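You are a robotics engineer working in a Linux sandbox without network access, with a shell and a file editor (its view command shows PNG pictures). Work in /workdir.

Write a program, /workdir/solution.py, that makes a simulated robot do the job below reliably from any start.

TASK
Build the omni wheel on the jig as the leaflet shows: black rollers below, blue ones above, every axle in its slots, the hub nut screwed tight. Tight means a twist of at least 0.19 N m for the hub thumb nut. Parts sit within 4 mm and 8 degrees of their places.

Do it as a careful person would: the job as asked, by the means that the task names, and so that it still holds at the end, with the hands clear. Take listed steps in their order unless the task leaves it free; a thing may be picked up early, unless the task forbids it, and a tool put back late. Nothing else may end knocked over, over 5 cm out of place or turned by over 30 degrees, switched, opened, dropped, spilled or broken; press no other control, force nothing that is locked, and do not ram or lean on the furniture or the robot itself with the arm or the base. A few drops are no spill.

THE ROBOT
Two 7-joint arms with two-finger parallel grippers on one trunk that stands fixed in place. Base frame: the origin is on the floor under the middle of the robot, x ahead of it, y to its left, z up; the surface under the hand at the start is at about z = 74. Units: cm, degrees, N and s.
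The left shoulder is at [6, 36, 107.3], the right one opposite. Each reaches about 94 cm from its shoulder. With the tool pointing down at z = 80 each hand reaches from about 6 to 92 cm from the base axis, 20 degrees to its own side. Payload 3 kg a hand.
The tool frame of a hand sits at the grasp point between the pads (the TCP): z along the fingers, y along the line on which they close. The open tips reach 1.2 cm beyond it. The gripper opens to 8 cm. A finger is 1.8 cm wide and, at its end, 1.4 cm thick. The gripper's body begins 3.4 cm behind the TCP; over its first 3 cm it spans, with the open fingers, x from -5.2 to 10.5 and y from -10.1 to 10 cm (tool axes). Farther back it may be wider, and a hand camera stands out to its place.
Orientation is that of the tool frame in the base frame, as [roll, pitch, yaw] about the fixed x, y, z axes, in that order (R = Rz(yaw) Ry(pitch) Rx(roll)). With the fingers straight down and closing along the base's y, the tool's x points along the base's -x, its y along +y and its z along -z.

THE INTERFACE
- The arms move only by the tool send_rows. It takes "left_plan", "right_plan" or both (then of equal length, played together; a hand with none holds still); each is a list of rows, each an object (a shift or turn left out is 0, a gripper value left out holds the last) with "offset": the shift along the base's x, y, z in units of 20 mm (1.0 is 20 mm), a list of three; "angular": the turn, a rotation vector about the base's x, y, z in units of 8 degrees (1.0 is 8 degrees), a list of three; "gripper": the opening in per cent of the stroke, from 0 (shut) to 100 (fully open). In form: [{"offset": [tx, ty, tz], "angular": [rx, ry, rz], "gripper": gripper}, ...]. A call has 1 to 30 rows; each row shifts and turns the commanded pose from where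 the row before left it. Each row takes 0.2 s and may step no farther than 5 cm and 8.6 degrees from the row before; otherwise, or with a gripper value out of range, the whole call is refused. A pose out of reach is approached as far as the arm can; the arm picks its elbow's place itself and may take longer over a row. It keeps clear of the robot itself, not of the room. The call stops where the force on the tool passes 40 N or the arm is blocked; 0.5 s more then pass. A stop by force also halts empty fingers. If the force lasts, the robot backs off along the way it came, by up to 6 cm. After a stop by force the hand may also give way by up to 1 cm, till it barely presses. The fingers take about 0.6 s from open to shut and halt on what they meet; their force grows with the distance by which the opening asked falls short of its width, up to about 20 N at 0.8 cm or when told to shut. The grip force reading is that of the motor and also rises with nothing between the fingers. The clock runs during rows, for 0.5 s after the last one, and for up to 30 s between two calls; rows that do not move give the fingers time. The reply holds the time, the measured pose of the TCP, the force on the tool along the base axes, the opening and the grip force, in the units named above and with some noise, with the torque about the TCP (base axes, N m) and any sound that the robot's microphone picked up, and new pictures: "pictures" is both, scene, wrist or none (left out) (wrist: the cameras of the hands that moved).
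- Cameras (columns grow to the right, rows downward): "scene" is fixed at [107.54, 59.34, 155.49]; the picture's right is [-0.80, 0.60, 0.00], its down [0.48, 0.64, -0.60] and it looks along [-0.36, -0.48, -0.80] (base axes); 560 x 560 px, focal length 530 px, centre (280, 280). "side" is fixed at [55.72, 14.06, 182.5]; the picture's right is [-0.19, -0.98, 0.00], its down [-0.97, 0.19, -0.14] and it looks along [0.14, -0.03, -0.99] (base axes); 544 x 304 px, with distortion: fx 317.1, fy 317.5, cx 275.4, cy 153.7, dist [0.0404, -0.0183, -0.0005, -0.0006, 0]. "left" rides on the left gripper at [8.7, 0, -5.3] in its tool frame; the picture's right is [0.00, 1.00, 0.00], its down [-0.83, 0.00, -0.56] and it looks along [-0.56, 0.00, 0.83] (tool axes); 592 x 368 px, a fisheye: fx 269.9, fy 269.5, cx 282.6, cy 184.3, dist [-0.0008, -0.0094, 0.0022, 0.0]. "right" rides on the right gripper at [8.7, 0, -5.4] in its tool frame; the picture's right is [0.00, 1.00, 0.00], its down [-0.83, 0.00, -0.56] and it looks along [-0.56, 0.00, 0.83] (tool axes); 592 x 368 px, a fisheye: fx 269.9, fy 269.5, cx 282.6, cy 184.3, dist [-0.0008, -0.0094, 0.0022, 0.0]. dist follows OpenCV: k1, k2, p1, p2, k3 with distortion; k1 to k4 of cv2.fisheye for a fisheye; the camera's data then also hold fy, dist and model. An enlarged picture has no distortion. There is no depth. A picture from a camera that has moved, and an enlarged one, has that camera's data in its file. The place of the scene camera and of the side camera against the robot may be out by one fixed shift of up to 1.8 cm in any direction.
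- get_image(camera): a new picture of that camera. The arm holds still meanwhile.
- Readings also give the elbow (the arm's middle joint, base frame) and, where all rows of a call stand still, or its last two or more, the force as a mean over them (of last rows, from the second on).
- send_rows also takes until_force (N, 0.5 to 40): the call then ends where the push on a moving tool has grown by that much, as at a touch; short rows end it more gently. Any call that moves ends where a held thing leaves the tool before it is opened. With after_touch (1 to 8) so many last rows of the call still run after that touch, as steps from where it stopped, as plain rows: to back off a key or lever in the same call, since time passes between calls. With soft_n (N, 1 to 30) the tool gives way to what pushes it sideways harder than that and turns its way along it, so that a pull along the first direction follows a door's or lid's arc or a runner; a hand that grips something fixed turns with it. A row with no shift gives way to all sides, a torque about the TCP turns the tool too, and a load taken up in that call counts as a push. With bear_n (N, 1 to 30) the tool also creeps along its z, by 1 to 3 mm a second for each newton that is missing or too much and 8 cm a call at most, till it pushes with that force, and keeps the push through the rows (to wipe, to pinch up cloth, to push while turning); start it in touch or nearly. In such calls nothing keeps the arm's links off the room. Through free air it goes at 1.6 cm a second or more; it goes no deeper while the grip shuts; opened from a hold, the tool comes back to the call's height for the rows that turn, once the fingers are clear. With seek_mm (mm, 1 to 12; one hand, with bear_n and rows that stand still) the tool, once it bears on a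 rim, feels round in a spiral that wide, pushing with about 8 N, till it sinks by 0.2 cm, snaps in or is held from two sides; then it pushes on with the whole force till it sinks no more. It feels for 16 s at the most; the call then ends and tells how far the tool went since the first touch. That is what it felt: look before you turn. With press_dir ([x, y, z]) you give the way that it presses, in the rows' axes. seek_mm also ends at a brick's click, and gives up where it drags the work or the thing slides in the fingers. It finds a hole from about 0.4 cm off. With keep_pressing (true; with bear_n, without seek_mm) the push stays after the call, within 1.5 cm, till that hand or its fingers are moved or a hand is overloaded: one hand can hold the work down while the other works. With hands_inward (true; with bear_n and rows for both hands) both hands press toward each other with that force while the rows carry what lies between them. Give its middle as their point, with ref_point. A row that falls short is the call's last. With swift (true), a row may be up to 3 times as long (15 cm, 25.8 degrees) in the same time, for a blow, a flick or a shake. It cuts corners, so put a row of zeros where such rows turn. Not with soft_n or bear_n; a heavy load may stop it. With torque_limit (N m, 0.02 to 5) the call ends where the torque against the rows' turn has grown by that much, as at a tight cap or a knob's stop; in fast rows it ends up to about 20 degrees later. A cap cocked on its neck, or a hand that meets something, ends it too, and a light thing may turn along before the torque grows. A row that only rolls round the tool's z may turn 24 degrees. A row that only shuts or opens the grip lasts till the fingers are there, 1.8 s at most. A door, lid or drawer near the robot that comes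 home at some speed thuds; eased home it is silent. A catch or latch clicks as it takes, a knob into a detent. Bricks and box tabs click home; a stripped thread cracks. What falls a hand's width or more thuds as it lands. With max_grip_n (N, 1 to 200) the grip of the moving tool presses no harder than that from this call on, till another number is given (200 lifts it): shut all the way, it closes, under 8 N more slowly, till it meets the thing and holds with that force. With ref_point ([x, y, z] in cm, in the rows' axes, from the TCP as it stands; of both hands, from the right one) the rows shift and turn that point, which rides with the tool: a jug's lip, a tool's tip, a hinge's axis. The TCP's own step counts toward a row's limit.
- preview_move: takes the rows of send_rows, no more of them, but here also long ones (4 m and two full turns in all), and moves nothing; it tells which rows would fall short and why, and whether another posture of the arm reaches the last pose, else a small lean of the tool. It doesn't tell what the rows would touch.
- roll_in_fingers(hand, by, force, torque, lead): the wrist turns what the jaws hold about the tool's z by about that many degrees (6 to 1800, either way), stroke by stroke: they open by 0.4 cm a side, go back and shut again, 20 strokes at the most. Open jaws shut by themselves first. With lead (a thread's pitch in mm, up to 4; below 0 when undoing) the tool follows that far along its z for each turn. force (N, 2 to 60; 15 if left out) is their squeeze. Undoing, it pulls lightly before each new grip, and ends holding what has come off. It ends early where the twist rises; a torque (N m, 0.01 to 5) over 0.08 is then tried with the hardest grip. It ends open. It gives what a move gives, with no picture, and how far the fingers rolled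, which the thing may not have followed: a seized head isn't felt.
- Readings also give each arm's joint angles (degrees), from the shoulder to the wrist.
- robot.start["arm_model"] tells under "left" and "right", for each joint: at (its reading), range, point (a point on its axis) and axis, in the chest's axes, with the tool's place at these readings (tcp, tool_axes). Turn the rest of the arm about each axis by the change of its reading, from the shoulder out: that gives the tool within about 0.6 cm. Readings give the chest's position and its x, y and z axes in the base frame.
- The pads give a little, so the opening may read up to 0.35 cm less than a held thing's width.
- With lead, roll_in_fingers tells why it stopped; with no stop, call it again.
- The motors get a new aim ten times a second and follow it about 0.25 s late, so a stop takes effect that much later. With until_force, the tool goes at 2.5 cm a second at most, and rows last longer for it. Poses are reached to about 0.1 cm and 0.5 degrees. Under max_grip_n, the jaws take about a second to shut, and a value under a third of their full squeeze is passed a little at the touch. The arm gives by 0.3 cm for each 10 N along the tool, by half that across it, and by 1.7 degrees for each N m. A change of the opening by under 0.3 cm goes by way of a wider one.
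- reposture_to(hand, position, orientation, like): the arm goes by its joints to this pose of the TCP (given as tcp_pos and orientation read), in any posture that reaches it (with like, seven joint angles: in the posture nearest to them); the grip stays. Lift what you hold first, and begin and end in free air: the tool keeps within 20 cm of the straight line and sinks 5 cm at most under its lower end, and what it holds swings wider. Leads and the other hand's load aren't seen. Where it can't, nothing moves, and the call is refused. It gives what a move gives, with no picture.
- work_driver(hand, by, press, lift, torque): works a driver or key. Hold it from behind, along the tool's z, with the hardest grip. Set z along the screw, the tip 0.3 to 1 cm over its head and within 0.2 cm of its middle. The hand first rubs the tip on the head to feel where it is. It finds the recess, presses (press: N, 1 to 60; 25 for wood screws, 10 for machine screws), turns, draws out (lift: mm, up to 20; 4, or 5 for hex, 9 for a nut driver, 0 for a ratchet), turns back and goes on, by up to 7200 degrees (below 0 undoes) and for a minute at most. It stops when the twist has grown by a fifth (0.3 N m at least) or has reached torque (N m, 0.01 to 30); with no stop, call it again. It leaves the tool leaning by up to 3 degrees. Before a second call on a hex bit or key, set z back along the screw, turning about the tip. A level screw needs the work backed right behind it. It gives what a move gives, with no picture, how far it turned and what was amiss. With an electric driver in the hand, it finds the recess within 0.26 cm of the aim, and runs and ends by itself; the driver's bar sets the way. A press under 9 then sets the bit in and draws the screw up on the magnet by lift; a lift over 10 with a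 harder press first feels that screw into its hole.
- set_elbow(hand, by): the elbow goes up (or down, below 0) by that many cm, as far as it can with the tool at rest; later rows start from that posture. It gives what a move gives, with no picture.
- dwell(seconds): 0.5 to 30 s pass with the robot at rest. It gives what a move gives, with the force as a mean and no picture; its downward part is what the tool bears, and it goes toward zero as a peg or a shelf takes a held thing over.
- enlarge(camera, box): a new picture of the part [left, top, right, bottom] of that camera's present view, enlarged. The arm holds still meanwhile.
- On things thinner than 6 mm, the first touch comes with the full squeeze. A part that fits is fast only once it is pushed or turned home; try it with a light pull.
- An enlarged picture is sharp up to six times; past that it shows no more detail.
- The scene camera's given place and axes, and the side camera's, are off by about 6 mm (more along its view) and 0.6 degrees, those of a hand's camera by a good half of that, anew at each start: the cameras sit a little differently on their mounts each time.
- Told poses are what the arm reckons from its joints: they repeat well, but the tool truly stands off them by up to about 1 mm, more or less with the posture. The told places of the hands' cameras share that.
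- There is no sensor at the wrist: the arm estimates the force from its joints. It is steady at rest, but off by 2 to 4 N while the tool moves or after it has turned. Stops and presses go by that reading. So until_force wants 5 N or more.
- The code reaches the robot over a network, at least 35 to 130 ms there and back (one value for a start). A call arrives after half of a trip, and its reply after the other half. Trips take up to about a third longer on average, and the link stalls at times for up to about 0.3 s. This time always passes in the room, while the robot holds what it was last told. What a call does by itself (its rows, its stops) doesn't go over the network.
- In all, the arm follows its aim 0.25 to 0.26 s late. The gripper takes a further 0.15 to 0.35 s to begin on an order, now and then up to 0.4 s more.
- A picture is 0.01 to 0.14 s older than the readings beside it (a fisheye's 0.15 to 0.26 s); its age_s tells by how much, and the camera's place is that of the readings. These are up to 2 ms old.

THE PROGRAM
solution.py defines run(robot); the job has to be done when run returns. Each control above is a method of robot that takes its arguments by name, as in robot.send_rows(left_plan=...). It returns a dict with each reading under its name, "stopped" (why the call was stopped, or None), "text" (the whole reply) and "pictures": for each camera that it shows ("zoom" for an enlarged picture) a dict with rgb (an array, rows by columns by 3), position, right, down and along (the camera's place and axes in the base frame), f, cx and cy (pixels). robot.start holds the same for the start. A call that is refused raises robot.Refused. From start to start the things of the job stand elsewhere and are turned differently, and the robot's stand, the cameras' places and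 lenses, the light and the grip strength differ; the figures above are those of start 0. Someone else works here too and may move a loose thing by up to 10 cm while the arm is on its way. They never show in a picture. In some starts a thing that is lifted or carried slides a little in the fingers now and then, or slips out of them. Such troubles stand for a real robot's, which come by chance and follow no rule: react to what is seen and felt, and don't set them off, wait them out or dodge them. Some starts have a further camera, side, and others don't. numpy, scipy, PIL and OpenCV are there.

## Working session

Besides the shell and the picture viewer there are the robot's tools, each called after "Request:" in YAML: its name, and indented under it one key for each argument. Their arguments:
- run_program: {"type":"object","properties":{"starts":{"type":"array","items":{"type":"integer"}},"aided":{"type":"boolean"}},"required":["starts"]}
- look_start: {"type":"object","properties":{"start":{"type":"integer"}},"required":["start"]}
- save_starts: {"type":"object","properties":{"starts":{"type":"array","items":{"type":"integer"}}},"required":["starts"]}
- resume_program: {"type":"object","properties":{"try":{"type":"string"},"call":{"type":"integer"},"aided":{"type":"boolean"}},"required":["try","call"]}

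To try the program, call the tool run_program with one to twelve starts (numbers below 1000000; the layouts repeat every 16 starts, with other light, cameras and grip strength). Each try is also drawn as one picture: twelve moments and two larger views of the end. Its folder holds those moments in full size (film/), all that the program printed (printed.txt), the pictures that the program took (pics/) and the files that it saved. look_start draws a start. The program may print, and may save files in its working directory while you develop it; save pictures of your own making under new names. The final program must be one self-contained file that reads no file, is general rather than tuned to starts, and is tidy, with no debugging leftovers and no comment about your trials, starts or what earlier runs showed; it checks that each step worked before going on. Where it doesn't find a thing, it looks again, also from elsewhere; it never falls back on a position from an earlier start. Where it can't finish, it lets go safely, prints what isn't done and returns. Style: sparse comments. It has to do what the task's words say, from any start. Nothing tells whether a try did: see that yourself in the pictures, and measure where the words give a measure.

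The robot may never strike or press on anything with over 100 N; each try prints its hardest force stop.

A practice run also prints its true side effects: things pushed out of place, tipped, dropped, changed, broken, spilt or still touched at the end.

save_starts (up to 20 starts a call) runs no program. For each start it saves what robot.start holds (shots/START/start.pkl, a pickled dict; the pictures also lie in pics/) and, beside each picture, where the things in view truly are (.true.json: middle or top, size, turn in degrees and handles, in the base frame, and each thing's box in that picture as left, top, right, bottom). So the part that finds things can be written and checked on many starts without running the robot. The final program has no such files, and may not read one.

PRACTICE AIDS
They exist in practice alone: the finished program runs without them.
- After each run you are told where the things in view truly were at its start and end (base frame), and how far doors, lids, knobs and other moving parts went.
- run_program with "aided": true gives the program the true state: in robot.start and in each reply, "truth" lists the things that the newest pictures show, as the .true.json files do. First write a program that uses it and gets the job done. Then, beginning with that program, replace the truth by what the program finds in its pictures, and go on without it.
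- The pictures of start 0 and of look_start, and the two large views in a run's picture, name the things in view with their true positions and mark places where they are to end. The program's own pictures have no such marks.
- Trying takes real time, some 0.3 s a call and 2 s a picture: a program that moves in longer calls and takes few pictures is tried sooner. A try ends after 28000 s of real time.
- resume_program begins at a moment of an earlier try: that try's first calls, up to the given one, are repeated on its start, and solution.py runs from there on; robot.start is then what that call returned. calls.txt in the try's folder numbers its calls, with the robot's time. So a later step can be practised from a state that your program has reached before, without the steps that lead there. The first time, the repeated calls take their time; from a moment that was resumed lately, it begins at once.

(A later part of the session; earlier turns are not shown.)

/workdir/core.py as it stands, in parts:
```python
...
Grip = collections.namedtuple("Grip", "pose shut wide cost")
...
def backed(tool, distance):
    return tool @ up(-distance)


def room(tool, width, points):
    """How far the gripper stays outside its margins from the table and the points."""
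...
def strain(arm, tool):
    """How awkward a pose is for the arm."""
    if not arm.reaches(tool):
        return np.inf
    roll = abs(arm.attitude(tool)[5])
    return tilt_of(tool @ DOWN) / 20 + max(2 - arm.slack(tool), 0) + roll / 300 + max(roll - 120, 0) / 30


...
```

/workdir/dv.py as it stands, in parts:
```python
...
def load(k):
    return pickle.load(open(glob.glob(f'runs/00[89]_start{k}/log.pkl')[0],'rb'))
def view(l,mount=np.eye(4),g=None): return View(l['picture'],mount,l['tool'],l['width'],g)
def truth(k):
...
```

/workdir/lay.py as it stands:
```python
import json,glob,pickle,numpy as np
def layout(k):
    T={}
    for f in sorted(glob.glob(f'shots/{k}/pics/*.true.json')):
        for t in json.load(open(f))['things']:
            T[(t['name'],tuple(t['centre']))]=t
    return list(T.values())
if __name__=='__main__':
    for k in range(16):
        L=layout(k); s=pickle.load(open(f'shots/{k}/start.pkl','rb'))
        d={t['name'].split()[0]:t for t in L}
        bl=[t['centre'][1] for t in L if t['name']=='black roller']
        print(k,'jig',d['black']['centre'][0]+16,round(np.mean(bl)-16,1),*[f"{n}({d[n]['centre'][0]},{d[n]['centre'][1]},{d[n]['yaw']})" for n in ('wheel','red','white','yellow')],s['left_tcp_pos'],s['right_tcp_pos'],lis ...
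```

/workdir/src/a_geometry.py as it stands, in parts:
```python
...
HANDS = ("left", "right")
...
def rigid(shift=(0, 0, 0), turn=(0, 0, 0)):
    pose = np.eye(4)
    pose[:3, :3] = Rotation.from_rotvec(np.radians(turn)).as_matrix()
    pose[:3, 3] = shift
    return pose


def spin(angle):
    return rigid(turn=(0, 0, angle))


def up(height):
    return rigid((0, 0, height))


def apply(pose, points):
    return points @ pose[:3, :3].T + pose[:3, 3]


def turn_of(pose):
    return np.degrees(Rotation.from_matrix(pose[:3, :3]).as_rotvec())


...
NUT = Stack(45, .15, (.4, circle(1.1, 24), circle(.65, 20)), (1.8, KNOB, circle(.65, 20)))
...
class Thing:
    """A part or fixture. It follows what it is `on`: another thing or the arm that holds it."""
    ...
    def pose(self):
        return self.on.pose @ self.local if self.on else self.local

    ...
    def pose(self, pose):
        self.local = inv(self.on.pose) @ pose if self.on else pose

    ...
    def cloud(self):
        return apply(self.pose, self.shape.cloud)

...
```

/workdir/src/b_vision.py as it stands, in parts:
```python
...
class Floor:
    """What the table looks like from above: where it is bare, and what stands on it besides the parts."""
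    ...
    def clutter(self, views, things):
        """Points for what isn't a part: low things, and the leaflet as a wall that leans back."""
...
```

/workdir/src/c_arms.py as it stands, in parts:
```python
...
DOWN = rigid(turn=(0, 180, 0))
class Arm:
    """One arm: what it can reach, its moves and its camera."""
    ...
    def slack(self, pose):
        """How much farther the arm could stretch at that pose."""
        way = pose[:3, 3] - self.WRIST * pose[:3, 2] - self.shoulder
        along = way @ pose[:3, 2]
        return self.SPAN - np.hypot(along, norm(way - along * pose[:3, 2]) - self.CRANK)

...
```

```bash
cd /workdir && cat src/b_vision.py
```

```text
# ---------------------------------------------------------------- vision

# Bounds on log(red / green), log(blue / green) and log brightness, each less that of the table.
COLOURS = {
    "table": ((-.08, -.09, -1.2), (.055, .065, .6)),
    "red": ((.6, -.4, -2), (3, .4, 1)),
    "yellow": ((.1, -3, -1.2), (.6, -.6, 1)),
    "blue": ((-1, .4, -1.6), (-.15, 2, .5)),
    "black": ((.03, .02, -3), (.3, .3, -.7)),
    "grey": ((.04, .05, -1.2), (.25, .25, .1)),
    "pale": ((.05, -.05, -.5), (.22, .2, 1)),
}


def table_grid(step, xs=(52, 104), ys=(-62, 66)):
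    return np.mgrid[xs[0]:xs[1]:step, ys[0]:ys[1]:step, TABLE:TABLE + 1].reshape(3, -1).T


def camera_pose(picture):
    pose = rigid(picture["position"])
    pose[:3, :3] = Rotation.from_matrix(np.c_[picture["right"], picture["down"], picture["along"]]).as_matrix()
    return pose


class View:
    """An undistorted wrist picture with the pose of its camera."""

    def __init__(self, picture, mount, tool, width, ground=None):
        self.told = camera_pose(picture)
        self.eye = self.told @ mount
        self.focal, self.middle = picture["f"], np.array([picture["cx"], picture["cy"]]) - .5
        self.tool, self.width = tool, width
        self.rgb = np.float32(picture["rgb"])
        self.size = np.array(self.rgb.shape[1::-1])
        self.tone = cv2.GaussianBlur(16 * np.sqrt(self.rgb + 6), (0, 0), .9)
        dx, dy = (cv2.Sobel(self.tone, -1, *order) / 8 for order in ((1, 0), (0, 1)))
        xx, yy, xy = (dx * dx).sum(2), (dy * dy).sum(2), (dx * dy).sum(2)
        self.noise = max(np.median(xx + yy), .3)
        self.grain = np.dstack([xx - yy, 2 * xy]) / (xx + yy + 12 * self.noise)[..., None]
        light = np.log(cv2.GaussianBlur(self.rgb, (0, 0), 1.2) + 8)
        self.tints = np.dstack([light[..., 0] - light[..., 1], light[..., 2] - light[..., 1], light.mean(2)])
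        self.ground = self.table_tint() if ground is None else ground

    def project(self, points):
        local = (points - self.eye[:3, 3]) @ self.eye[:3, :3]
        return self.middle + self.focal * local[..., :2] / np.maximum(local[..., 2:], .1)

    def scale(self, point):
        """Pixels to a cm at that point."""
        return self.focal / max((point - self.eye[:3, 3]) @ self.eye[:3, 2], 1)

    def shows(self, pixels):
        return ((pixels > 3) & (pixels < self.size - 4)).all(-1)

    def pick(self, image, pixels):
        cell = np.clip(pixels + .5, 0, self.size - 1).astype(int)
        values = image[cell[..., 1], cell[..., 0]]
        values[~self.shows(pixels)] = 0
        return values

    def table_tint(self):
        """The middle tint of the greener spots on the table."""
        pixels = self.project(table_grid(1, (58, 90), (-50, 50)))
        tints = self.pick(self.tints, pixels[self.shows(pixels)])
        return np.median(tints[tints[:, 0] < np.percentile(tints[:, 0], 60)], 0)

    def coloured(self, colour):
        if colour == "any":
            return ~self.coloured("table")
        return cv2.inRange(self.tints, *(np.array(COLOURS[colour]) + self.ground)) > 0

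    def share(self, thing, others):
        """How much of the thing's top has its colour here."""
        points = apply(thing.pose, thing.shape.tops)
        points = points[self.clear(points + (0, 0, .1), [thing] + others)]
        return self.pick(self.coloured(thing.colour), self.project(points)).sum() / max(len(points), 5)

    def covered(self, things, grow=0):
        """The pixels that the things and the fingers take up."""
        mask = np.zeros(self.rgb.shape[:2], np.uint8)
        corners = [apply(self.tool, np.array(list(itertools.product(*box.T)))) for box in gripper_boxes(self.width)[:6]]
        for points in [thing.cloud() for thing in things] + corners:
            outline = cv2.convexHull(np.int32(np.clip(self.project(points), -3000, 3000)))
            cv2.fillConvexPoly(mask, outline, 1)
            cv2.polylines(mask, [outline], True, 1, 1 + int(2 * grow * min(self.scale(points[0]), 30)))
        return mask > 0

    def clear(self, points, things):
        """Which points are in the picture and behind neither the gripper nor one of the things."""
        seen = self.shows(self.project(points))
        local, eye = apply(inv(self.tool), points), apply(inv(self.tool), self.eye[:3, 3])
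        for low, high in gripper_boxes(self.width)[:8]:
            enter, leave = crossing(local, eye, low - .12, high + .12)
            seen &= enter >= leave
        for thing in things:
            back = inv(thing.pose)
            seen[seen] = ~thing.shape.hides(apply(back, points[seen]), apply(back, self.eye[:3, 3]))
        return seen

    def edges(self, thing, others):
        """Points and directions of the thing's edges that this view should show, in its own frame."""
        points, along, out = thing.shape.edges(apply(inv(thing.pose), self.eye[:3, 3]))
        seen = self.clear(apply(thing.pose, points + .04 * out), [thing] + [o for o in others if o is not thing])
        return points[seen], along[seen]

    def measure(self, points, along, reach):
        """For each edge point: the edge's normal in the picture, how far off a real edge lies, and its weight."""
        pixels = self.project(points)
        tangent = unit(self.project(points + .01 * along) - pixels)
        normal = np.c_[-tangent[:, 1], tangent[:, 0]]
        steps = np.arange(-round(reach) - 2, round(reach) + 2.1, .5)
        profile = 0
        for side in (-2, 0, 2):
            line = np.float32(pixels[:, None] + normal[:, None] * steps[:, None] + tangent[:, None] * side)
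            profile = profile + cv2.remap(self.tone, line, None, cv2.INTER_LINEAR, borderMode=cv2.BORDER_REPLICATE) / 3
        slope, steps = norm(profile[:, 4:] - profile[:, :-4], axis=2) / 2, steps[3:-3]
        peak = (slope[:, 1:-1] >= slope[:, :-2]) & (slope[:, 1:-1] > slope[:, 2:])
        merit = peak * np.minimum(slope[:, 1:-1], 15) ** .7 * np.exp(-(steps / reach) ** 2)
        best, rows = merit.argmax(1), np.arange(len(points))
        a, b, c = (slope[rows, best + k] for k in range(3))
        offset = steps[best] + .25 * (a - c) / np.minimum(a - 2 * b + c, -1e-6)
        return normal, offset, peak.any(1) * np.clip((b / np.sqrt(self.noise) - 1.2) / 4, 0, 1)

    def leverage(self, points, normal, frame):
        """How the points move along their normals as they shift and turn in `frame`."""
        local = apply(inv(self.eye), points)
        pull = np.c_[normal, -(normal * local[:, :2]).sum(1) / local[:, 2]] * self.focal / local[:, 2:]
        pull = pull @ self.eye[:3, :3].T @ frame[:3, :3]
        return np.c_[pull, np.radians(np.cross(apply(inv(frame), points), pull))]

    def match(self, thing, others):
        """The share of the thing's edges that the picture bears out."""
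        points, along = self.edges(thing, others)
        if len(points) < 25:
            return 0
        _, offset, weight = self.measure(apply(thing.pose, points), along @ thing.pose[:3, :3].T, 4)
        slack = np.clip(.035 * self.scale(thing.centre()), .8, 2.5)
        return np.mean(np.minimum(3 * weight, 1) * (abs(offset) < slack))

    def seek(self, thing, others, frame, span):
        """Moves the thing to where its edges suit best, trying shifts and turns in `frame` up to `span`."""
        points, along = self.edges(thing, others)
        if len(points) < 25:
            return 0
        pose = inv(frame) @ thing.pose
        points, along = apply(pose, thin(points, 220)), thin(along, 220) @ pose[:3, :3].T
        arm = np.percentile(norm(points, axis=1), 80)
        spans = np.r_[span[:3], np.radians(span[3:]) * arm]
        step = max(spans[:3].max() / 6, .12)
        tries = [np.linspace(-s, s, 2 * n + 1) if n else [0] for s, n in zip(span, np.round(spans / step).astype(int))]
        shifts = np.array(list(itertools.product(*tries[:3])))
        grain = cv2.GaussianBlur(self.grain, (0, 0), max(.45 * step * self.scale(thing.centre()), .8))
        best = -1, None
        for turn in itertools.product(*tries[3:]):
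            turned = frame @ rigid(turn=turn)
            at = apply(turned, points)
            x, y = unit(self.project(at + .01 * along @ turned[:3, :3].T) - self.project(at)).T
            pixels = self.project(at + (shifts @ frame[:3, :3].T)[:, None])
            score = (self.pick(grain, pixels) * np.c_[y * y - x * x, -2 * x * y]).sum(2).mean(1)
            if score.max() > best[0]:
                best = score.max(), rigid(shifts[score.argmax()], turn)
        thing.pose = frame @ best[1] @ pose
        return best[0]


def fit(views, spreads, others, reaches=(.3, .2, .12, .08, .08), mount=None):
    """Fits poses to the views' edges. `spreads` gives each thing a frame and how far it may be off in it.

    With `mount`, the camera's place on the hand is fitted too and returned.
    """
    things, starts = list(spreads), [thing.pose for thing in spreads]
    sigma = [spreads[thing][1] for thing in things]
    if mount is not None:
        sigma += [(.4, .4, .4, .5, .5, .5)] + [(.04,) * 6] * len(views)
    prior = 1 / np.ravel(sigma) ** 2
    state, count, edges = np.zeros((len(sigma), 6)), len(things), {}
    for v, view in enumerate(views if mount is not None else ()):
        off = inv(view.told @ mount) @ view.eye
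        state[count + 1 + v] = *off[:3, 3], *turn_of(off)
    for turn, reach in enumerate(reaches):
        hessian, gradient = np.diag(prior), -prior * state.ravel()
        for (v, view), (k, thing) in itertools.product(enumerate(views), enumerate(things)):
            if turn % 3 == 0:
                edges[v, k] = view.edges(thing, others)
            points, along = edges[v, k]
            if len(points) < 10:
                continue
            points = apply(thing.pose, points)
            pixels = np.clip(reach * view.scale(thing.centre()), 2.5, 24)
            normal, offset, weight = view.measure(points, along @ thing.pose[:3, :3].T, pixels)
            weight = weight / (1 + (offset / (.3 * pixels)) ** 2) ** 2 / (.5 * pixels) ** 2
            rows = np.zeros((len(points), len(sigma), 6))
            rows[:, k] = view.leverage(points, normal, spreads[thing][0])
            if mount is not None:
                rows[:, count] = rows[:, count + 1 + v] = -view.leverage(points, normal, view.eye)
            rows = rows.reshape(len(points), -1)
            hessian += rows.T @ (rows * weight[:, None])
            gradient += rows.T @ (weight * offset)
        state += np.linalg.solve(hessian, gradient).reshape(-1, 6)
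        moves = [rigid(x[:3], x[3:]) for x in state]
        for thing, start, move in zip(things, starts, moves):
            thing.pose = spreads[thing][0] @ move @ inv(spreads[thing][0]) @ start
        if mount is not None:
            for view, move in zip(views, moves[count + 1:]):
                view.eye = view.told @ mount @ moves[count] @ move
    return None if mount is None else mount @ moves[count]


def upright_frame(thing):
    return rigid(thing.centre())


class Floor:
    """What the table looks like from above: where it is bare, and what stands on it besides the parts."""
    STEP, LOW, HIGH = .5, np.array([36, -84]), np.array([128, 84])

    def __init__(self, views):
        self.shape = tuple(((self.HIGH - self.LOW) / self.STEP).astype(int))
        self.cells = table_grid(self.STEP, *zip(self.LOW, self.HIGH))
        self.bare = self.anywhere(views, lambda view: view.coloured("table") & ~view.covered([]))
        self.wide = self.opened(~self.bare, 8)

    def anywhere(self, views, mask):
        seen = [view.pick(mask(view), view.project(self.cells)) for view in views]
        return self.opened(np.any(seen, 0), .5)

    def opened(self, mask, radius):
        disc = cv2.getStructuringElement(cv2.MORPH_ELLIPSE, (int(2 * radius / self.STEP) + 1,) * 2)
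        return cv2.morphologyEx(np.uint8(mask).reshape(self.shape), cv2.MORPH_OPEN, disc).ravel() > 0

    def clutter(self, views, things):
        """Points for what isn't a part: low things, and the leaflet as a wall that leans back."""
        free = self.anywhere(views, lambda view: (view.coloured("table") | view.covered(things, .8)) & ~view.covered([]))
        taken = self.opened(~free, .5)
        paper = self.anywhere(views, lambda view: view.coloured("pale"))
        paper = cv2.morphologyEx(np.uint8(paper).reshape(self.shape), cv2.MORPH_CLOSE, np.ones((15, 15)))
        paper = self.opened(paper.ravel() & taken, 4)
        depth = self.STEP * cv2.distanceTransform(np.uint8(paper).reshape(self.shape), cv2.DIST_L2, 3).ravel()
        sparse = (np.indices(self.shape) % 2 == 0).all(0).ravel()
        points = [self.cells[taken & sparse] + (0, 0, height) for height in (1, 2.8)]
        points += [self.cells[(depth > height / 5 - .5) & (depth <= height / 5) & (depth > 0)] + (0, 0, height) for height in range(4, 30, 2)]
        return np.vstack(points)

    def places(self, step):
        """A grid over the table, without what is too large to be a part."""
        grid = table_grid(step)
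        return grid[~self.wide.reshape(self.shape)[tuple(((grid[:, :2] - self.LOW) / self.STEP).astype(int).T)]]


def likely_poses(views, thing, others, floor):
    """Poses on the table at which the thing's colour fills its outline and bare table lies around it."""
    shape, maps = thing.shape, []
    for view in views:
        taken, seen = view.covered(others), ~view.covered([])
        maps.append(np.float32(np.dstack([view.coloured(thing.colour) & ~taken, (view.coloured("table") | taken) & seen, seen])))

    def shares(places, points):
        votes = sum(view.pick(image, view.project(places[:, None] + points)) for view, image in zip(views, maps))
        return (votes[..., :2] / np.maximum(votes[..., 2:], 1)).mean(1)

    places = floor.places(np.clip(shape.radius / 6, .5, .9))
    guesses = [spin(yaw) @ rest for rest, period in shape.rests for yaw in np.arange(0, period, np.degrees(1.5 / shape.radius))]
    scores = np.zeros((len(guesses), len(places)))
    for score, guess in zip(scores, guesses):
        cloud, ways = apply(guess, shape.cloud), np.c_[circle(1, 16), np.zeros(16)]
        around = cloud[(cloud @ ways.T).argmax(0)] + 1.2 * ways
        around = np.vstack([around, (around + np.roll(around, 1, 0)) / 2])
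        tops = apply(guess, thin(shape.tops, 47))
        near = np.flatnonzero(shares(places, thin(tops, 5))[:, 0] > .35)
        score[near] = shares(places[near], tops)[:, 0] * (1 + shares(places[near], around)[:, 1])
    for _ in range(6):
        guess, place = np.unravel_index(scores.argmax(), scores.shape)
        if scores[guess, place] < .6:
            return
        scores[:, norm(places - places[place], axis=1) < 2.2] = 0
        yield rigid(places[place]) @ guesses[guess]


def find(views, thing, others, floor):
    """Looks for the thing anywhere on the table. Returns the best match and its pose."""
    best, shape = (0, None), thing.shape
    for guess in likely_poses(views, thing, others, floor):
        for view in views:
            trial = Thing(thing.name, shape, thing.colour, guess)
            if view.clear(apply(guess, shape.tops) + (0, 0, .1), others).mean() < .7:
                continue
            view.seek(trial, others, upright_frame(trial), (1.6, 1.6, 0, 0, 0, min(86 / shape.radius, shape.period / 2)))
            fit([view], {trial: (upright_frame(trial), (1, 1, .4, .4, .4, 6))}, others)
            if view.share(trial, others) > .4:
                best = max(best, (view.match(trial, others), trial.pose), key=lambda found: found[0])
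        if best[0] > .58:
            break
    return best
```

```bash
cd /workdir && cat src/c_arms.py src/d_plans.py
```

```text
# ---------------------------------------------------------------- arms

DOWN = rigid(turn=(0, 180, 0))


class Arm:
    """One arm: what it can reach, its moves and its camera."""
    SPAN, WRIST, CRANK = 71.93, 20.7, 8.8

    def __init__(self, robot, name):
        self.robot, self.name = robot, name
        self.side = 1 if name == "left" else -1
        start = robot.start
        self.shoulder = np.array(start["chest position"]) + start["arm_model"][name]["point"][0]
        self.read(start)
        self.aim = self.pose
        lens = start["pictures"][name]
        self.lens = lens["f"], np.array([lens["cx"], lens["cy"]])
        self.camera = inv(self.pose) @ camera_pose(lens)
        self.mount, self.ground = np.eye(4), None

    def read(self, reply):
        self.pose = rigid(reply[self.name + "_tcp_pos"])
        self.pose[:3, :3] = Rotation.from_euler("xyz", reply[self.name + "_orientation"], degrees=True).as_matrix()
        self.width = reply[self.name + "_grip_width"]
        self.force = np.array(reply[self.name + "_force"])
        self.torque = np.array(reply[self.name + "_ft_torque"])

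    def attitude(self, pose):
        """Place, lean and roll of a tool pose; the roll is counted from the middle of the last joint's range."""
        axis = np.cross((0, 0, -1), pose[:3, 2])
        lean = unit(axis) * tilt_of(pose @ DOWN)
        heading = self.heading(pose[:3, 3])
        return np.r_[pose[:3, 3], lean[:2], wrap(yaw_of(rigid(turn=-lean) @ pose @ DOWN) - heading)]

    def heading(self, place):
        way = place - self.shoulder
        return np.degrees(np.arctan2(way[1], way[0])) - 45 * self.side

    def posed(self, attitude):
        return rigid(attitude[:3], (*attitude[3:5], 0)) @ spin(attitude[5] + self.heading(attitude[:3])) @ DOWN

    def slack(self, pose):
        """How much farther the arm could stretch at that pose."""
        way = pose[:3, 3] - self.WRIST * pose[:3, 2] - self.shoulder
        along = way @ pose[:3, 2]
        return self.SPAN - np.hypot(along, norm(way - along * pose[:3, 2]) - self.CRANK)

    def reaches(self, pose, margin=.6):
        return self.slack(pose) > margin and abs(self.attitude(pose)[5]) < 145

    def between(self, start, end, step, turn=7.5, ease=True):
        a, b = self.attitude(start), self.attitude(end)
        swing = abs(b[5] + self.heading(b[:3]) - a[5] - self.heading(a[:3])) + norm(b[3:5] - a[3:5])
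        count = int(np.ceil(max(norm(b[:3] - a[:3]) / step, swing / turn, .01)))
        paces = np.r_[.3, np.ones(count), .5, .2] if ease and count > 1 else np.ones(count)
        return [self.posed(a + (b - a) * share) for share in np.cumsum(paces) / paces.sum()]

    def rows(self, poses):
        steps = zip([self.aim] + poses, poses)
        return [{"offset": list((b[:3, 3] - a[:3, 3]) / 2), "angular": list(turn_of(b @ inv(a)) / 8)} for a, b in steps]

    def follow(self, poses, width=None, **options):
        """Sends the tool through the poses, one a row. Returns why it was stopped, if it was."""
        for k in range(0, len(poses), 30):
            rows = self.rows(poses[k:k + 30])
            for row in rows if width is not None else ():
                row["gripper"] = float(np.clip(width / .08, 0, 100))
            reply = self.robot.send_rows(**{self.name + "_plan": rows}, **options)
            self.read(reply)
            self.aim = self.pose if reply["stopped"] else poses[k:k + 30][-1]
            if reply["stopped"]:
                return reply["stopped"]
        return None

    def move(self, *goals, step=4, width=None, rest=0, **options):
        poses = [self.aim]
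        for goal in goals:
            poses += self.between(poses[-1], goal, step)
        return self.follow(poses[1:] + poses[-1:] * rest, width, **options)

    def grip(self, width):
        self.follow([self.aim], width)

    def settle(self, goal):
        """Nudges the tool till it reads as standing at the goal."""
        for _ in range(4):
            if norm(goal[:3, 3] - self.pose[:3, 3]) < .045:
                break
            self.follow([rigid(.8 * (goal[:3, 3] - self.pose[:3, 3])) @ self.aim])

    def looking_at(self, point, distance, roll=0, lean=(0, 0, 0)):
        """The tool pose from which the camera sees the point straight ahead."""
        pose = rigid(turn=lean) @ spin(roll) @ DOWN
        return rigid(point - apply(pose @ self.camera, np.array([0, 0, distance]))) @ pose

    def look(self, points, margin=1.15):
        """An enlarged picture that takes in the points."""
        local = apply(inv(self.pose @ self.camera @ self.mount), np.asarray(points))
        flat = np.clip(local[:, :2] / np.maximum(local[:, 2:], 1), -1.3, 1.3)
        middle, half = (flat.max(0) + flat.min(0)) / 2, max(np.ptp(flat, axis=0).max() / 2 * margin, .2)
        ends = middle + [(-half, 0), (half, 0)]
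        ends = self.lens[1] + self.lens[0] * unit(ends) * np.arctan(norm(ends, axis=1))[:, None]
        row = np.clip(ends[:, 1].mean(), 10, 358)
        box = np.clip(ends[0, 0], 0, 560), row - 10, np.clip(ends[1, 0], 32, 592), row + 10
        picture = self.robot.enlarge(camera=self.name, box=[int(x) for x in box])["pictures"]["zoom"]
        view = View(picture, self.mount, self.pose, self.width, self.ground)
        self.ground = view.ground
        return view


# ---------------------------------------------------------------- grasps and clearance

Grip = collections.namedtuple("Grip", "pose shut wide cost")
Plan = collections.namedtuple("Plan", "cost arm grip take put")
MARGINS = np.array([.1] * 6 + [.25, .25, .4, .6, .6, .8])


def grips(places, yaw, leans, shut, wide):
    """Tool poses in a part's frame. The fingers lean about the line on which they close."""
    return [Grip(spin(yaw) @ rigid(place, (0, lean, 0)) @ DOWN, shut, wide, abs(lean) / 10)
            for place in places for lean in leans]


LEANS = 0, 10, -10, 20, 30, 40, 48
GRIPS = {
    HUB: grips([(0, 0, 7.3)], 30, LEANS, 2.4, 4),
    RED: grips([(4.4, 0, 1.5)], 30, LEANS, 1.2, 2.3) + grips([(-4.4, 0, 1.5)], 30, LEANS, 1.2, 2.3),
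    WHITE: grips([(4.4, 0, 2.3)], 0, LEANS, 1.2, 2.3) + grips([(-4.4, 0, 2.3)], 0, LEANS, 1.2, 2.3),
    COVER: grips([(0, 0, 1.6)], 0, LEANS, 5.4, 6.8),
    NUT: grips([(0, 0, 1.7)], 0, LEANS, 4.2, 5.8),
    ROLLER: grips([(0, 0, .3)], 0, (0,), 2.4, 3.1),
}


def twins(shape):
    """The turns that leave the shape as it is."""
    if shape is ROLLER:
        return [spin(yaw) @ rigid(turn=(roll, 0, 0)) for yaw in (0, 180) for roll in range(-32, 33, 4)]
    return [spin(yaw) for yaw in range(0, 360, shape.period)]


def backed(tool, distance):
    return tool @ up(-distance)


def room(tool, width, points):
    """How far the gripper stays outside its margins from the table and the points."""
    boxes = gripper_boxes(width)
    rise = tool[2, :3]
    lowest = tool[2, 3] + np.minimum(boxes[:, 0] * rise, boxes[:, 1] * rise).sum(1)
    least = (lowest - TABLE - MARGINS).min()
    local = apply(inv(tool), points)
    near = (abs(local) < (13, 12, 26)).all(1)
    local, height = local[near], points[near, 2]
    for (low, high), bottom, margin in zip(boxes, lowest, MARGINS):
        close = local[height > bottom - 2]
        if len(close):
            gap = np.maximum(low - close, close - high)
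            least = min(least, (norm(np.maximum(gap, 0), axis=1) + np.minimum(gap.max(1), 0)).min() - margin)
    return least


def strain(arm, tool):
    """How awkward a pose is for the arm."""
    if not arm.reaches(tool):
        return np.inf
    roll = abs(arm.attitude(tool)[5])
    return tilt_of(tool @ DOWN) / 20 + max(2 - arm.slack(tool), 0) + roll / 300 + max(roll - 120, 0) / 30


def easiest(arm, grip, poses, points):
    """Of the poses (with their costs) that a part may be taken as having, the one where this grip suits best."""
    options = [(cost + strain(arm, pose @ grip.pose), k, pose) for k, (cost, pose) in enumerate(poses)]
    for cost, _, pose in sorted(option for option in options if option[0] < np.inf):
        tool = pose @ grip.pose
        if all(room(at, grip.wide, points) > 0 for at in (tool, backed(tool, 1.5), backed(tool, 4), up(2) @ tool)):
            return cost, pose
    return np.inf, None


def best_plan(arms, thing, seats, points):
    """The arm and grip that take the thing to one of the seats most easily."""
    best = Plan(np.inf, None, None, None, None)
    takes = [(0, thing.pose @ twin) for twin in twins(thing.shape)]
    puts = [(cost, seat @ twin) for cost, seat in seats for twin in twins(thing.shape)]
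    for grip, arm in itertools.product(sorted(GRIPS[thing.shape], key=lambda grip: grip.cost), arms):
        if grip.cost < best.cost:
            cost, take = easiest(arm, grip, takes, points)
            if grip.cost + cost < best.cost:
                more, put = easiest(arm, grip, puts, points)
                if grip.cost + cost + more < best.cost:
                    best = Plan(grip.cost + cost + more, arm, grip, take, put)
    return best
```

```bash
cd /workdir && cat dev/collect.py && cat t_find.py && cat t_cal.py && cat dv.py && cat t_plan.py && cat mont.py && ls runs && ls v | head -80
```

```text
import pickle
print=lambda *a,**k: None
LOG=[]
_init=View.__init__
def _rec(self,picture,mount,tool,width):
    _init(self,picture,mount,tool,width); self.picture=picture
View.__init__=_rec
def keep(v,tag,arm): LOG.append(dict(tag=tag,hand=arm.name,picture=v.picture,tool=v.tool,width=v.width)); print(tag,arm.name,round(v.focal),v.middle.round(),arm.pose[:3,3],(arm.pose[:3,3]-arm.aim[:3,3]).round(2))
def run(robot):
    arms=[Arm(robot,n) for n in HANDS]
    T=robot.start['truth']
    if isinstance(T,dict): T=T['things']
    park=lambda a: rigid((45,38*a.side,104))@DOWN
    for a in arms: a.move(park(a))
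    for a in arms:
        for y in (36,10):
            print(a.move(rigid((62,y*a.side,100))@DOWN,rest=2))
            keep(a.look([(x,y*a.side+d,74) for x in (58,98) for d in (-22,22)],1.0),'survey',a)
        c=np.mean([t['centre'] for t in T if t['name']==('black roller' if a.side>0 else 'blue roller')],0)
        print(c)
        h=a.heading(c)+45*a.side
        for roll,lean in ((h+70*a.side,(0,0,0)),(h,(0,20,0)),(h-70*a.side,(0,0,0)),(h-160*a.side,(0,-20,0))):
            g=a.looking_at(c+(3,0,0),24,roll,lean)
            print(a.move(g,rest=2),a.slack(g),a.attitude(g).round())
            keep(a.look(c+np.array([(0,13,0),(0,-13,0),(14,0,0),(-4,0,0)]),1.0),'cal',a)
        a.move(park(a))
    pickle.dump(LOG,open('log.pkl','wb'))
from dv import *
import sys
for k in map(int,sys.argv[1:]):
    T=truth(k); t0=time.time(); L=load(k)
    V=[view(l) for l in L if l['tag']=='survey']; known=[]; row=''; F=Floor(V)
    for n,sh,c in (('red',RED,'red'),('yellow',COVER,'yellow'),('jig',JIG,'grey'),('white',WHITE,'pale'),('rack',RACK,'any'),('rack',RACK,'any'),('hub',HUB,'pale'),('nut',NUT,'black')):
        t=Thing(n,sh,c); q,p=find(V,t,known,F)
        if p is None: row+=f' {n}:NONE'; continue
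        t.pose=p
        if n=='nut': e=f'({p[0,3]:.0f},{p[1,3]:.0f})'
        else:
            ref=min([x for m,x in T.items() if m.endswith(n)],key=lambda x:norm(x.pose[:3,3]-p[:3,3]))
            d=norm(ref.pose[:2,3]-p[:2,3]); a=wrap(yaw_of(p)-yaw_of(ref.pose),sh.period); e='' if d<1.2 and abs(a)<5 else f'!({d:.1f},{a:.0f})'
        row+=f' {n}:{q:.2f}{e}'
        known.append(t)
    print(k,round(time.time()-t0),row)
    for hand in HANDS:
        t0=time.time()
        rack=[t for t in known if t.name=='rack']; rack=max(rack,key=lambda t:t.pose[1,3]*(1 if hand=='left' else -1))
        rollers=[Thing('r',ROLLER,'black') for y in RACK_PLACES]
        C=[view(l,g=V[0].ground) for l in L if l['tag']=='cal' and l['hand']==hand]
        def setr():
            for r,y in zip(rollers,RACK_PLACES): r.pose=rack.pose@rigid((0,y,1.6))
        setr()
        offs=[]
        for v in C:
            p0=rack.pose
            v.seek(rack,rollers,upright_frame(rack),(1.5,1.5,.75,0,0,2)); setr()
            v.seek(rack,rollers,upright_frame(rack),(.36,.36,.36,0,0,.7)); setr()
            fit([v],{rack:(upright_frame(rack),(1,1,1,1,1,3))},rollers,(.15,.12,.08,.08)); setr(); offs.append(v.match(rack,rollers))
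            v.eye=p0@inv(rack.pose)@v.eye; rack.pose=p0; setr()
        level=rigid((*rack.pose[:2,3],74),(0,0,yaw_of(rack.pose)))
        for v in C: v.eye=level@inv(rack.pose)@v.eye
        rack.pose=level; setr()
        m=fit(C,{rack:(upright_frame(rack),(1,1,.1,.05,.05,3))},rollers,(.1,.1,.08,.08,.06,.06),np.eye(4)); setr()
        ref=T['blackrack' if hand=='left' else 'bluerack']
        print('   ',hand,round(time.time()-t0,1),m[:3,3],turn_of(m),'rack err',rack.pose[:3,3]-ref.pose[:3,3],round(wrap(yaw_of(rack.pose),180),2),np.array([v.match(rack,rollers) for v in C]),np.array(offs),max(norm((inv(v.told@m)@v.eye)[:3,3]) for v in C).round(2))
from dv import *
import sys
def calib(k,hand,extra=()):
    T=truth(k); L=load(k); g=view([l for l in L if l['hand']==hand][0]).ground
    c='black' if hand=='left' else 'blue'
    rack=T[c+'rack']; rollers=[T[c+str(i)] for i in range(6)]
    C=[view(l,g=g) for l in L if l['tag']=='cal' and l['hand']==hand]
    def setr():
        for r,y in zip(rollers,RACK_PLACES): r.pose=rack.pose@rigid((0,y,1.6))
    single=[]
    for v in C:
        p0=rack.pose
        v.seek(rack,rollers,upright_frame(rack),(1.5,1.5,.75,0,0,2)); setr()
        v.seek(rack,rollers,upright_frame(rack),(.36,.36,.36,0,0,.7)); setr()
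        fit([v],{rack:(upright_frame(rack),(1,1,1,1,1,3))},rollers,(.15,.12,.08,.08)); setr()
        d=inv(p0)@rack.pose; single.append(np.r_[d[:3,3],turn_of(d)])
        v.eye=p0@inv(rack.pose)@v.eye; rack.pose=p0; setr()
    m=fit(C,{rack:(upright_frame(rack),(1,1,.1,.05,.05,3))},rollers,(.1,.1,.08,.08,.06,.06),np.eye(4)); setr()
    return C,rack,rollers,m,np.array(single),T
if __name__=='__main__':
    C,rack,rollers,m,single,T=calib(22,'left')
    print(single)
    for v in C: d=inv(v.told@m)@v.eye; print(d[:3,3],turn_of(d))
    mont([draw(v,[rack]+rollers,scale=1.5) for v in (C[0],C[3])],'v/a.png')
import pickle,glob,json,numpy as np,cv2,time
from core import *
from mont import mont
from lay import layout
np.set_printoptions(precision=2,suppress=True,linewidth=190)
def load(k):
    return pickle.load(open(glob.glob(f'runs/00[89]_start{k}/log.pkl')[0],'rb'))
def view(l,mount=np.eye(4),g=None): return View(l['picture'],mount,l['tool'],l['width'],g)
def truth(k):
    L=layout(k%16); d={t['name'].split()[0]:t for t in L}; T={}
    for n,key,sh in (('hub','wheel',HUB),('red','red',RED),('white','white',WHITE),('yellow','yellow',COVER)):
        t=d[key]; T[n]=Thing(n,sh,n,rigid((*t['centre'][:2],74),(0,0,t['yaw'])))
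    for c in ('black','blue'):
        m=np.mean([t['centre'] for t in L if t['name']==c+' roller'],0)
        T[c+'rack']=Thing(c+'rack',RACK,'grey',rigid((m[0],m[1],74)))
        for i,y in enumerate(RACK_PLACES): T[c+str(i)]=Thing(c,ROLLER,c,rigid((m[0],m[1]+y,75.6)))
    T['jig']=Thing('jig',JIG,'dark',rigid((m[0]+16,m[1]+16,74)))
    return T
def draw(v,things,others=None,scale=1):
    im=cv2.resize(np.uint8(v.rgb[:,:,::-1]),None,fx=scale,fy=scale,interpolation=cv2.INTER_CUBIC)
    for t in things:
        P,A=v.edges(t,others if others is not None else things)
        if len(P)==0: continue
        X=apply(t.pose,P); n,off,w=v.measure(X,A@t.pose[:3,:3].T,4)
        for q,o,ww in zip(v.project(X),off,w):
            cv2.circle(im,tuple(int(x) for x in ((q+.5)*scale-.5)*16),12,(0,255,0) if abs(o)<1.2 and ww>.15 else (255,0,255),-1,cv2.LINE_AA,4)
    return im
from dv import *
import sys
class R: start=pickle.load(open('shots/0/start.pkl','rb'))
arms=[Arm(R,n) for n in HANDS]
NUTS={16:(88,-32),17:(72,-23),18:(82,-24),19:(75,-46),20:(90,-36),21:(80,-33),22:(93,-32),23:(82,-22),24:(68,-45),25:(82,-38),26:(61,-35),27:(70,8),28:(72,-38),29:(64,-34),30:(79,-35),31:(75,-34)}
def show(p):
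    if p.arm is None: return '--'
    a,b=p.take@p.grip.pose,p.put@p.grip.pose
    return f"{p.arm.name[0]}{p.cost:.1f}[{tilt_of(a@DOWN):.0f}/{tilt_of(b@DOWN):.0f} s{p.arm.slack(a):.0f}/{p.arm.slack(b):.1f}]"
for k in map(int,sys.argv[1:]):
    t0=time.time(); T=truth(k); T['nut']=Thing('nut',NUT,'black',rigid((*NUTS[k],74)))
    V=[view(l) for l in load(k) if l['tag']=='survey']; F=Floor(V); cl=F.clutter(V,list(T.values()))
    pts=lambda t:np.vstack([cl]+[x.cloud() for x in T.values() if x is not t])
    row=f"{k} {T['jig'].pose[:2,3].round()} "
    def go(n,seat,label=None,do=True):
        global row
        p=best_plan(arms,T[n],[(0,seat)],pts(T[n])); row+=f" {label or n}:{show(p)}"
        if do: T[n].pose=seat
    hub=T['jig'].pose@up(1.4)@spin(30); go('hub',hub); go('red',hub@up(2.1)); row+='\n     black'
    S=[hub@up(2.1)@spin(60*i)@rigid((6.4,0,.95),(0,0,90)) for i in range(6)]
    for i in range(6): go('black'+str(i),S[i],str(30+60*i),False)
    for i in range(6): T['black'+str(i)].pose=S[i]
    row+='\n    '; go('white',hub@up(3.5)); row+=' blue'
    S=[hub@up(3.5)@spin(60*i-30)@rigid((6.4,0,2.05),(0,0,90)) for i in range(6)]
    for i in range(6): go('blue'+str(i),S[i],str(60*i),False)
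    for i in range(6): T['blue'+str(i)].pose=S[i]
    go('yellow',hub@up(6)); go('nut',hub@up(8.5)); print(row,len(cl),round(time.time()-t0))
import sys,cv2,numpy as np
def mont(ims,out,cols=2,scale=1.0):
    h=max(i.shape[0] for i in ims);w=max(i.shape[1] for i in ims)
    rows=-(-len(ims)//cols)
    M=np.zeros((rows*h,cols*w,3),'uint8')
    for k,i in enumerate(ims):
        if i.ndim==2: i=cv2.cvtColor(i,cv2.COLOR_GRAY2BGR)
        M[k//cols*h:k//cols*h+i.shape[0],k%cols*w:k%cols*w+i.shape[1]]=i
    if scale!=1: M=cv2.resize(M,None,fx=scale,fy=scale,interpolation=cv2.INTER_AREA if scale<1 else cv2.INTER_CUBIC)
    cv2.imwrite(out,M)
if __name__=='__main__':
    out=sys.argv[1];cols=int(sys.argv[2]);sc=float(sys.argv[3])
    mont([cv2.imread(f) for f in sys.argv[4:]],out,cols,sc)
002_start2
003_start11
004_start7
005_start5
006_start5
007_start0
007_start1
007_start2
007_start3
007_start4
007_start5
008_start16
008_start17
008_start18
008_start19
008_start20
008_start21
008_start22
008_start23
009_start24
009_start25
009_start26
009_start27
009_start28
009_start29
009_start30
009_start31
a.png
b.png
c.png
m0.png
m1.png
m2.png
m3.png
```

View /workdir/start0/pics/000_scene.png

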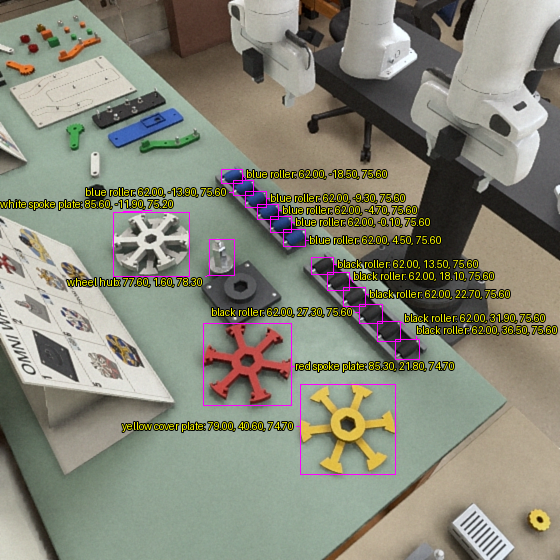

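```bash
cd /workdir && cat > t_plan2.py <<'EOF'
from dv import *
import sys
class R: start=pickle.load(open('shots/0/start.pkl','rb'))
arms=[Arm(R,n) for n in HANDS]
NUTS={16:(88,-32),17:(72,-23),18:(82,-24),19:(75,-46),20:(90,-36),21:(80,-33),22:(93,-32),23:(82,-22),24:(68,-45),25:(82,-38),26:(61,-35),27:(70,8),28:(72,-38),29:(64,-34),30:(79,-35),31:(75,-34)}
def g(b,d): return Grip(rigid(turn=(0,b,0))@up(d)@DOWN,2.4,3.0,abs(b)/15+(d-.3)*2)
print(apply(g(45,.3).pose,np.array([8.7,0,-5.3])))
G=[g(b,d) for b in (0,-15,15,-30,-40,-50,-60) for d in (.3,.7)]
for k in map(int,sys.argv[1:]):
    t0=time.time(); T=truth(k); T['nut']=Thing('nut',NUT,'black',rigid((*NUTS[k],74)))
    V=[view(l) for l in load(k) if l['tag']=='survey']; F=Floor(V); cl=F.clutter(V,list(T.values()))
    hub=T['jig'].pose@up(1.4)@spin(30); T['hub'].pose=hub; T['red'].pose=hub@up(2.1)
    print(k,T['jig'].pose[:2,3])
    for c,base,a0,h in (('black',hub@up(2.1),0,.95),('blue',hub@up(3.5),-30,2.05)):
        if c=='blue': T['white'].pose=base
        S=[base@spin(60*i+a0)@rigid((6.4,0,h),(0,0,90)) for i in range(6)]
        for i in range(6): T[c+str(i)].pose=S[i]
        for i in range(6):
            P=np.vstack([cl]+[x.cloud() for n,x in T.items() if n!=c+str(i)]); P=P[norm(P[:,:2]-S[i][:2,3],axis=1)<30]
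            row=f'  {c} {30+a0+60*i:3d}'
            for arm in arms:
                opts=[]
                for gr in G:
                    best=None
                    for yaw in (0,180):
                        for roll in range(-40,41,4):
                            tool=S[i]@spin(yaw)@rigid(turn=(roll,0,0))@gr.pose
                            st=strain(arm,tool)
                            if st<np.inf:
                                r=min(room(at,gr.wide,P) for at in (tool,backed(tool,1.5),up(2)@tool))
                                if r>0 and (best is None or r>best[0]): best=(r,roll*(1 if yaw else -1),arm.slack(tool))
                    if best: opts.append(f"b{turn_of(gr.pose@DOWN)[1]:.0f}d{norm(gr.pose[:3,3]):.1f}a{best[1]}r{best[0]:.2f}s{best[2]:.0f}")
                    if len(opts)>=2: break
                row+=f' | {arm.name[0]} '+' '.join(opts)
            print(row)
EOF
export OMP_NUM_THREADS=1; (time python3 t_plan2.py 20 18 > /tmp/o1) 2>&1 | grep real & python3 t_plan2.py 19 23 > /tmp/o2; wait; cat /tmp/o1 /tmp/o2
```

```text
real	0m29.126s
[-2.19  0.   10.11]
20 [78.  4.]
  black  30 | l b-30d0.7a-16r0.31s1 b-40d0.3a-24r0.44s1 | r 
  black  90 | l b-0d0.3a-40r0.54s6 b-0d0.7a-40r0.85s6 | r b-40d0.3a-16r0.17s1 b-40d0.7a-16r0.18s1
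  black 150 | l b-0d0.3a-28r0.24s15 b-0d0.7a-32r0.54s16 | r b-0d0.3a-28r0.24s4 b-0d0.7a-32r0.54s5
  black 210 | l b-0d0.3a-24r0.20s9 b-0d0.7a-28r0.42s9 | r b-0d0.3a-24r0.20s11 b-0d0.7a-28r0.42s12
  black 270 | l b-30d0.3a-24r0.19s3 b-30d0.7a-24r0.47s3 | r b-0d0.3a-28r0.23s4 b-0d0.7a-28r0.53s4
  black 330 | l  | r 
  blue   0 | l  | r 
  blue  60 | l b-0d0.3a0r0.26s1 b-0d0.7a0r0.26s1 | r 
  blue 120 | l b-0d0.3a-8r0.28s9 b-0d0.7a-24r0.37s12 | r b-15d0.3a-8r0.25s3 b-15d0.7a-20r0.28s2
  blue 180 | l b-0d0.3a-8r0.28s10 b-0d0.7a-24r0.37s14 | r b-0d0.3a-8r0.28s6 b-0d0.7a-24r0.37s10
  blue 240 | l b-0d0.3a-8r0.28s2 b-0d0.7a-24r0.37s2 | r b-0d0.3a-8r0.28s6 b-0d0.7a-24r0.37s10
  blue 300 | l  | r b-15d0.3a-8r0.25s2 b-15d0.7a-20r0.32s2
18 [83.   9.1]
  black  30 | l  | r 
  black  90 | l b-0d0.3a-40r0.54s2 b-0d0.7a-40r0.85s2 | r 
  black 150 | l b-0d0.3a-28r0.24s12 b-0d0.7a-32r0.54s13 | r b-15d0.3a-32r0.44s1 b-15d0.7a-32r0.63s2
  black 210 | l b-0d0.3a-24r0.20s7 b-0d0.7a-28r0.42s7 | r b-0d0.3a-24r0.20s4 b-0d0.7a-28r0.42s5
  black 270 | l b-30d0.3a-20r0.16s2 b-30d0.7a-20r0.38s2 | r b-15d0.3a-24r0.15s1 b-15d0.7a-24r0.38s1
  black 330 | l  | r 
  blue   0 | l  | r 
  blue  60 | l b-15d0.3a-8r0.25s2 b-15d0.7a-8r0.25s2 | r 
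  blue 120 | l b-0d0.3a-8r0.28s6 b-0d0.7a-24r0.37s9 | r b-40d0.7a-16r0.16s1 b-50d0.7a-16r0.09s2
  blue 180 | l b-0d0.3a-8r0.28s7 b-0d0.7a-24r0.37s12 | r b-0d0.3a-16r0.19s1 b-0d0.7a-24r0.37s3
  blue 240 | l b-15d0.3a-8r0.25s5 b-15d0.7a-20r0.28s5 | r b-0d0.3a-16r0.19s1 b-0d0.7a-24r0.37s3
  blue 300 | l  | r b-40d0.7a-16r0.16s1 b-50d0.7a-16r0.09s2
[-2.19  0.   10.11]
19 [78. -6.]
  black  30 | l  | r 
  black  90 | l b-0d0.3a-40r0.54s4 b-0d0.7a-40r0.85s4 | r b-15d0.3a-20r0.11s1 b-15d0.7a-20r0.34s1
  black 150 | l b-0d0.3a-28r0.24s11 b-0d0.7a-32r0.54s12 | r b-0d0.3a-28r0.24s10 b-0d0.7a-32r0.54s11
  black 210 | l b-0d0.3a-24r0.20s3 b-0d0.7a-28r0.42s3 | r b-0d0.3a-24r0.20s15 b-0d0.7a-28r0.42s16
  black 270 | l b-40d0.7a-8r0.07s1 | r b-0d0.3a-28r0.23s6 b-0d0.7a-28r0.53s7
  black 330 | l  | r b-30d0.7a-20r0.38s1
  blue   0 | l  | r 
  blue  60 | l b-15d0.3a-8r0.25s2 b-15d0.7a-20r0.28s1 | r b-15d0.7a4r0.09s1 b15d0.7a4r0.09s1
  blue 120 | l b-0d0.3a-8r0.28s5 b-0d0.7a-24r0.37s9 | r b-0d0.3a-8r0.28s3 b-0d0.7a-24r0.37s3
  blue 180 | l b-0d0.3a-8r0.28s5 b-0d0.7a-24r0.37s9 | r b-0d0.3a-8r0.28s11 b-0d0.7a-24r0.37s15
  blue 240 | l b-15d0.3a-8r0.25s1 b-15d0.7a-20r0.28s1 | r b-0d0.3a-8r0.28s10 b-0d0.7a-24r0.37s13
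  blue 300 | l  | r b-0d0.3a-8r0.28s1 b-0d0.7a-8r0.28s1
23 [78. 14.]
  black  30 | l b-30d0.3a-24r0.32s1 b-30d0.7a-24r0.47s1 | r 
  black  90 | l b-0d0.3a-40r0.54s7 b-0d0.7a-40r0.85s8 | r 
  black 150 | l b-0d0.3a-28r0.24s18 b-0d0.7a-32r0.54s19 | r b-15d0.3a-32r0.44s2 b-15d0.7a-32r0.63s2
  black 210 | l b-0d0.3a-24r0.20s13 b-0d0.7a-28r0.42s14 | r b-0d0.3a-24r0.20s6 b-0d0.7a-28r0.42s7
  black 270 | l b-15d0.3a-24r0.15s4 b-15d0.7a-24r0.38s4 | r b-15d0.3a-24r0.15s3 b-15d0.7a-24r0.38s3
  black 330 | l  | r 
  blue   0 | l b-15d0.7a4r0.09s2 | r 
  blue  60 | l b-0d0.3a-8r0.28s3 b-0d0.7a-8r0.28s3 | r 
  blue 120 | l b-0d0.3a-8r0.28s12 b-0d0.7a-24r0.37s15 | r b-40d0.7a-16r0.16s2 b-50d0.7a-16r0.09s3
  blue 180 | l b-0d0.3a-8r0.28s14 b-0d0.7a-24r0.37s18 | r b-0d0.3a-12r0.27s1 b-0d0.7a-24r0.37s4
  blue 240 | l b-0d0.3a-8r0.28s7 b-0d0.7a-24r0.37s7 | r b-0d0.3a-8r0.28s1 b-0d0.7a-24r0.37s5
  blue 300 | l b-0d0.7a4r0.23s2 b-15d0.3a-8r0.25s1 | r b-30d0.3a-8r0.10s2 b-30d0.7a-12r0.22s2
```

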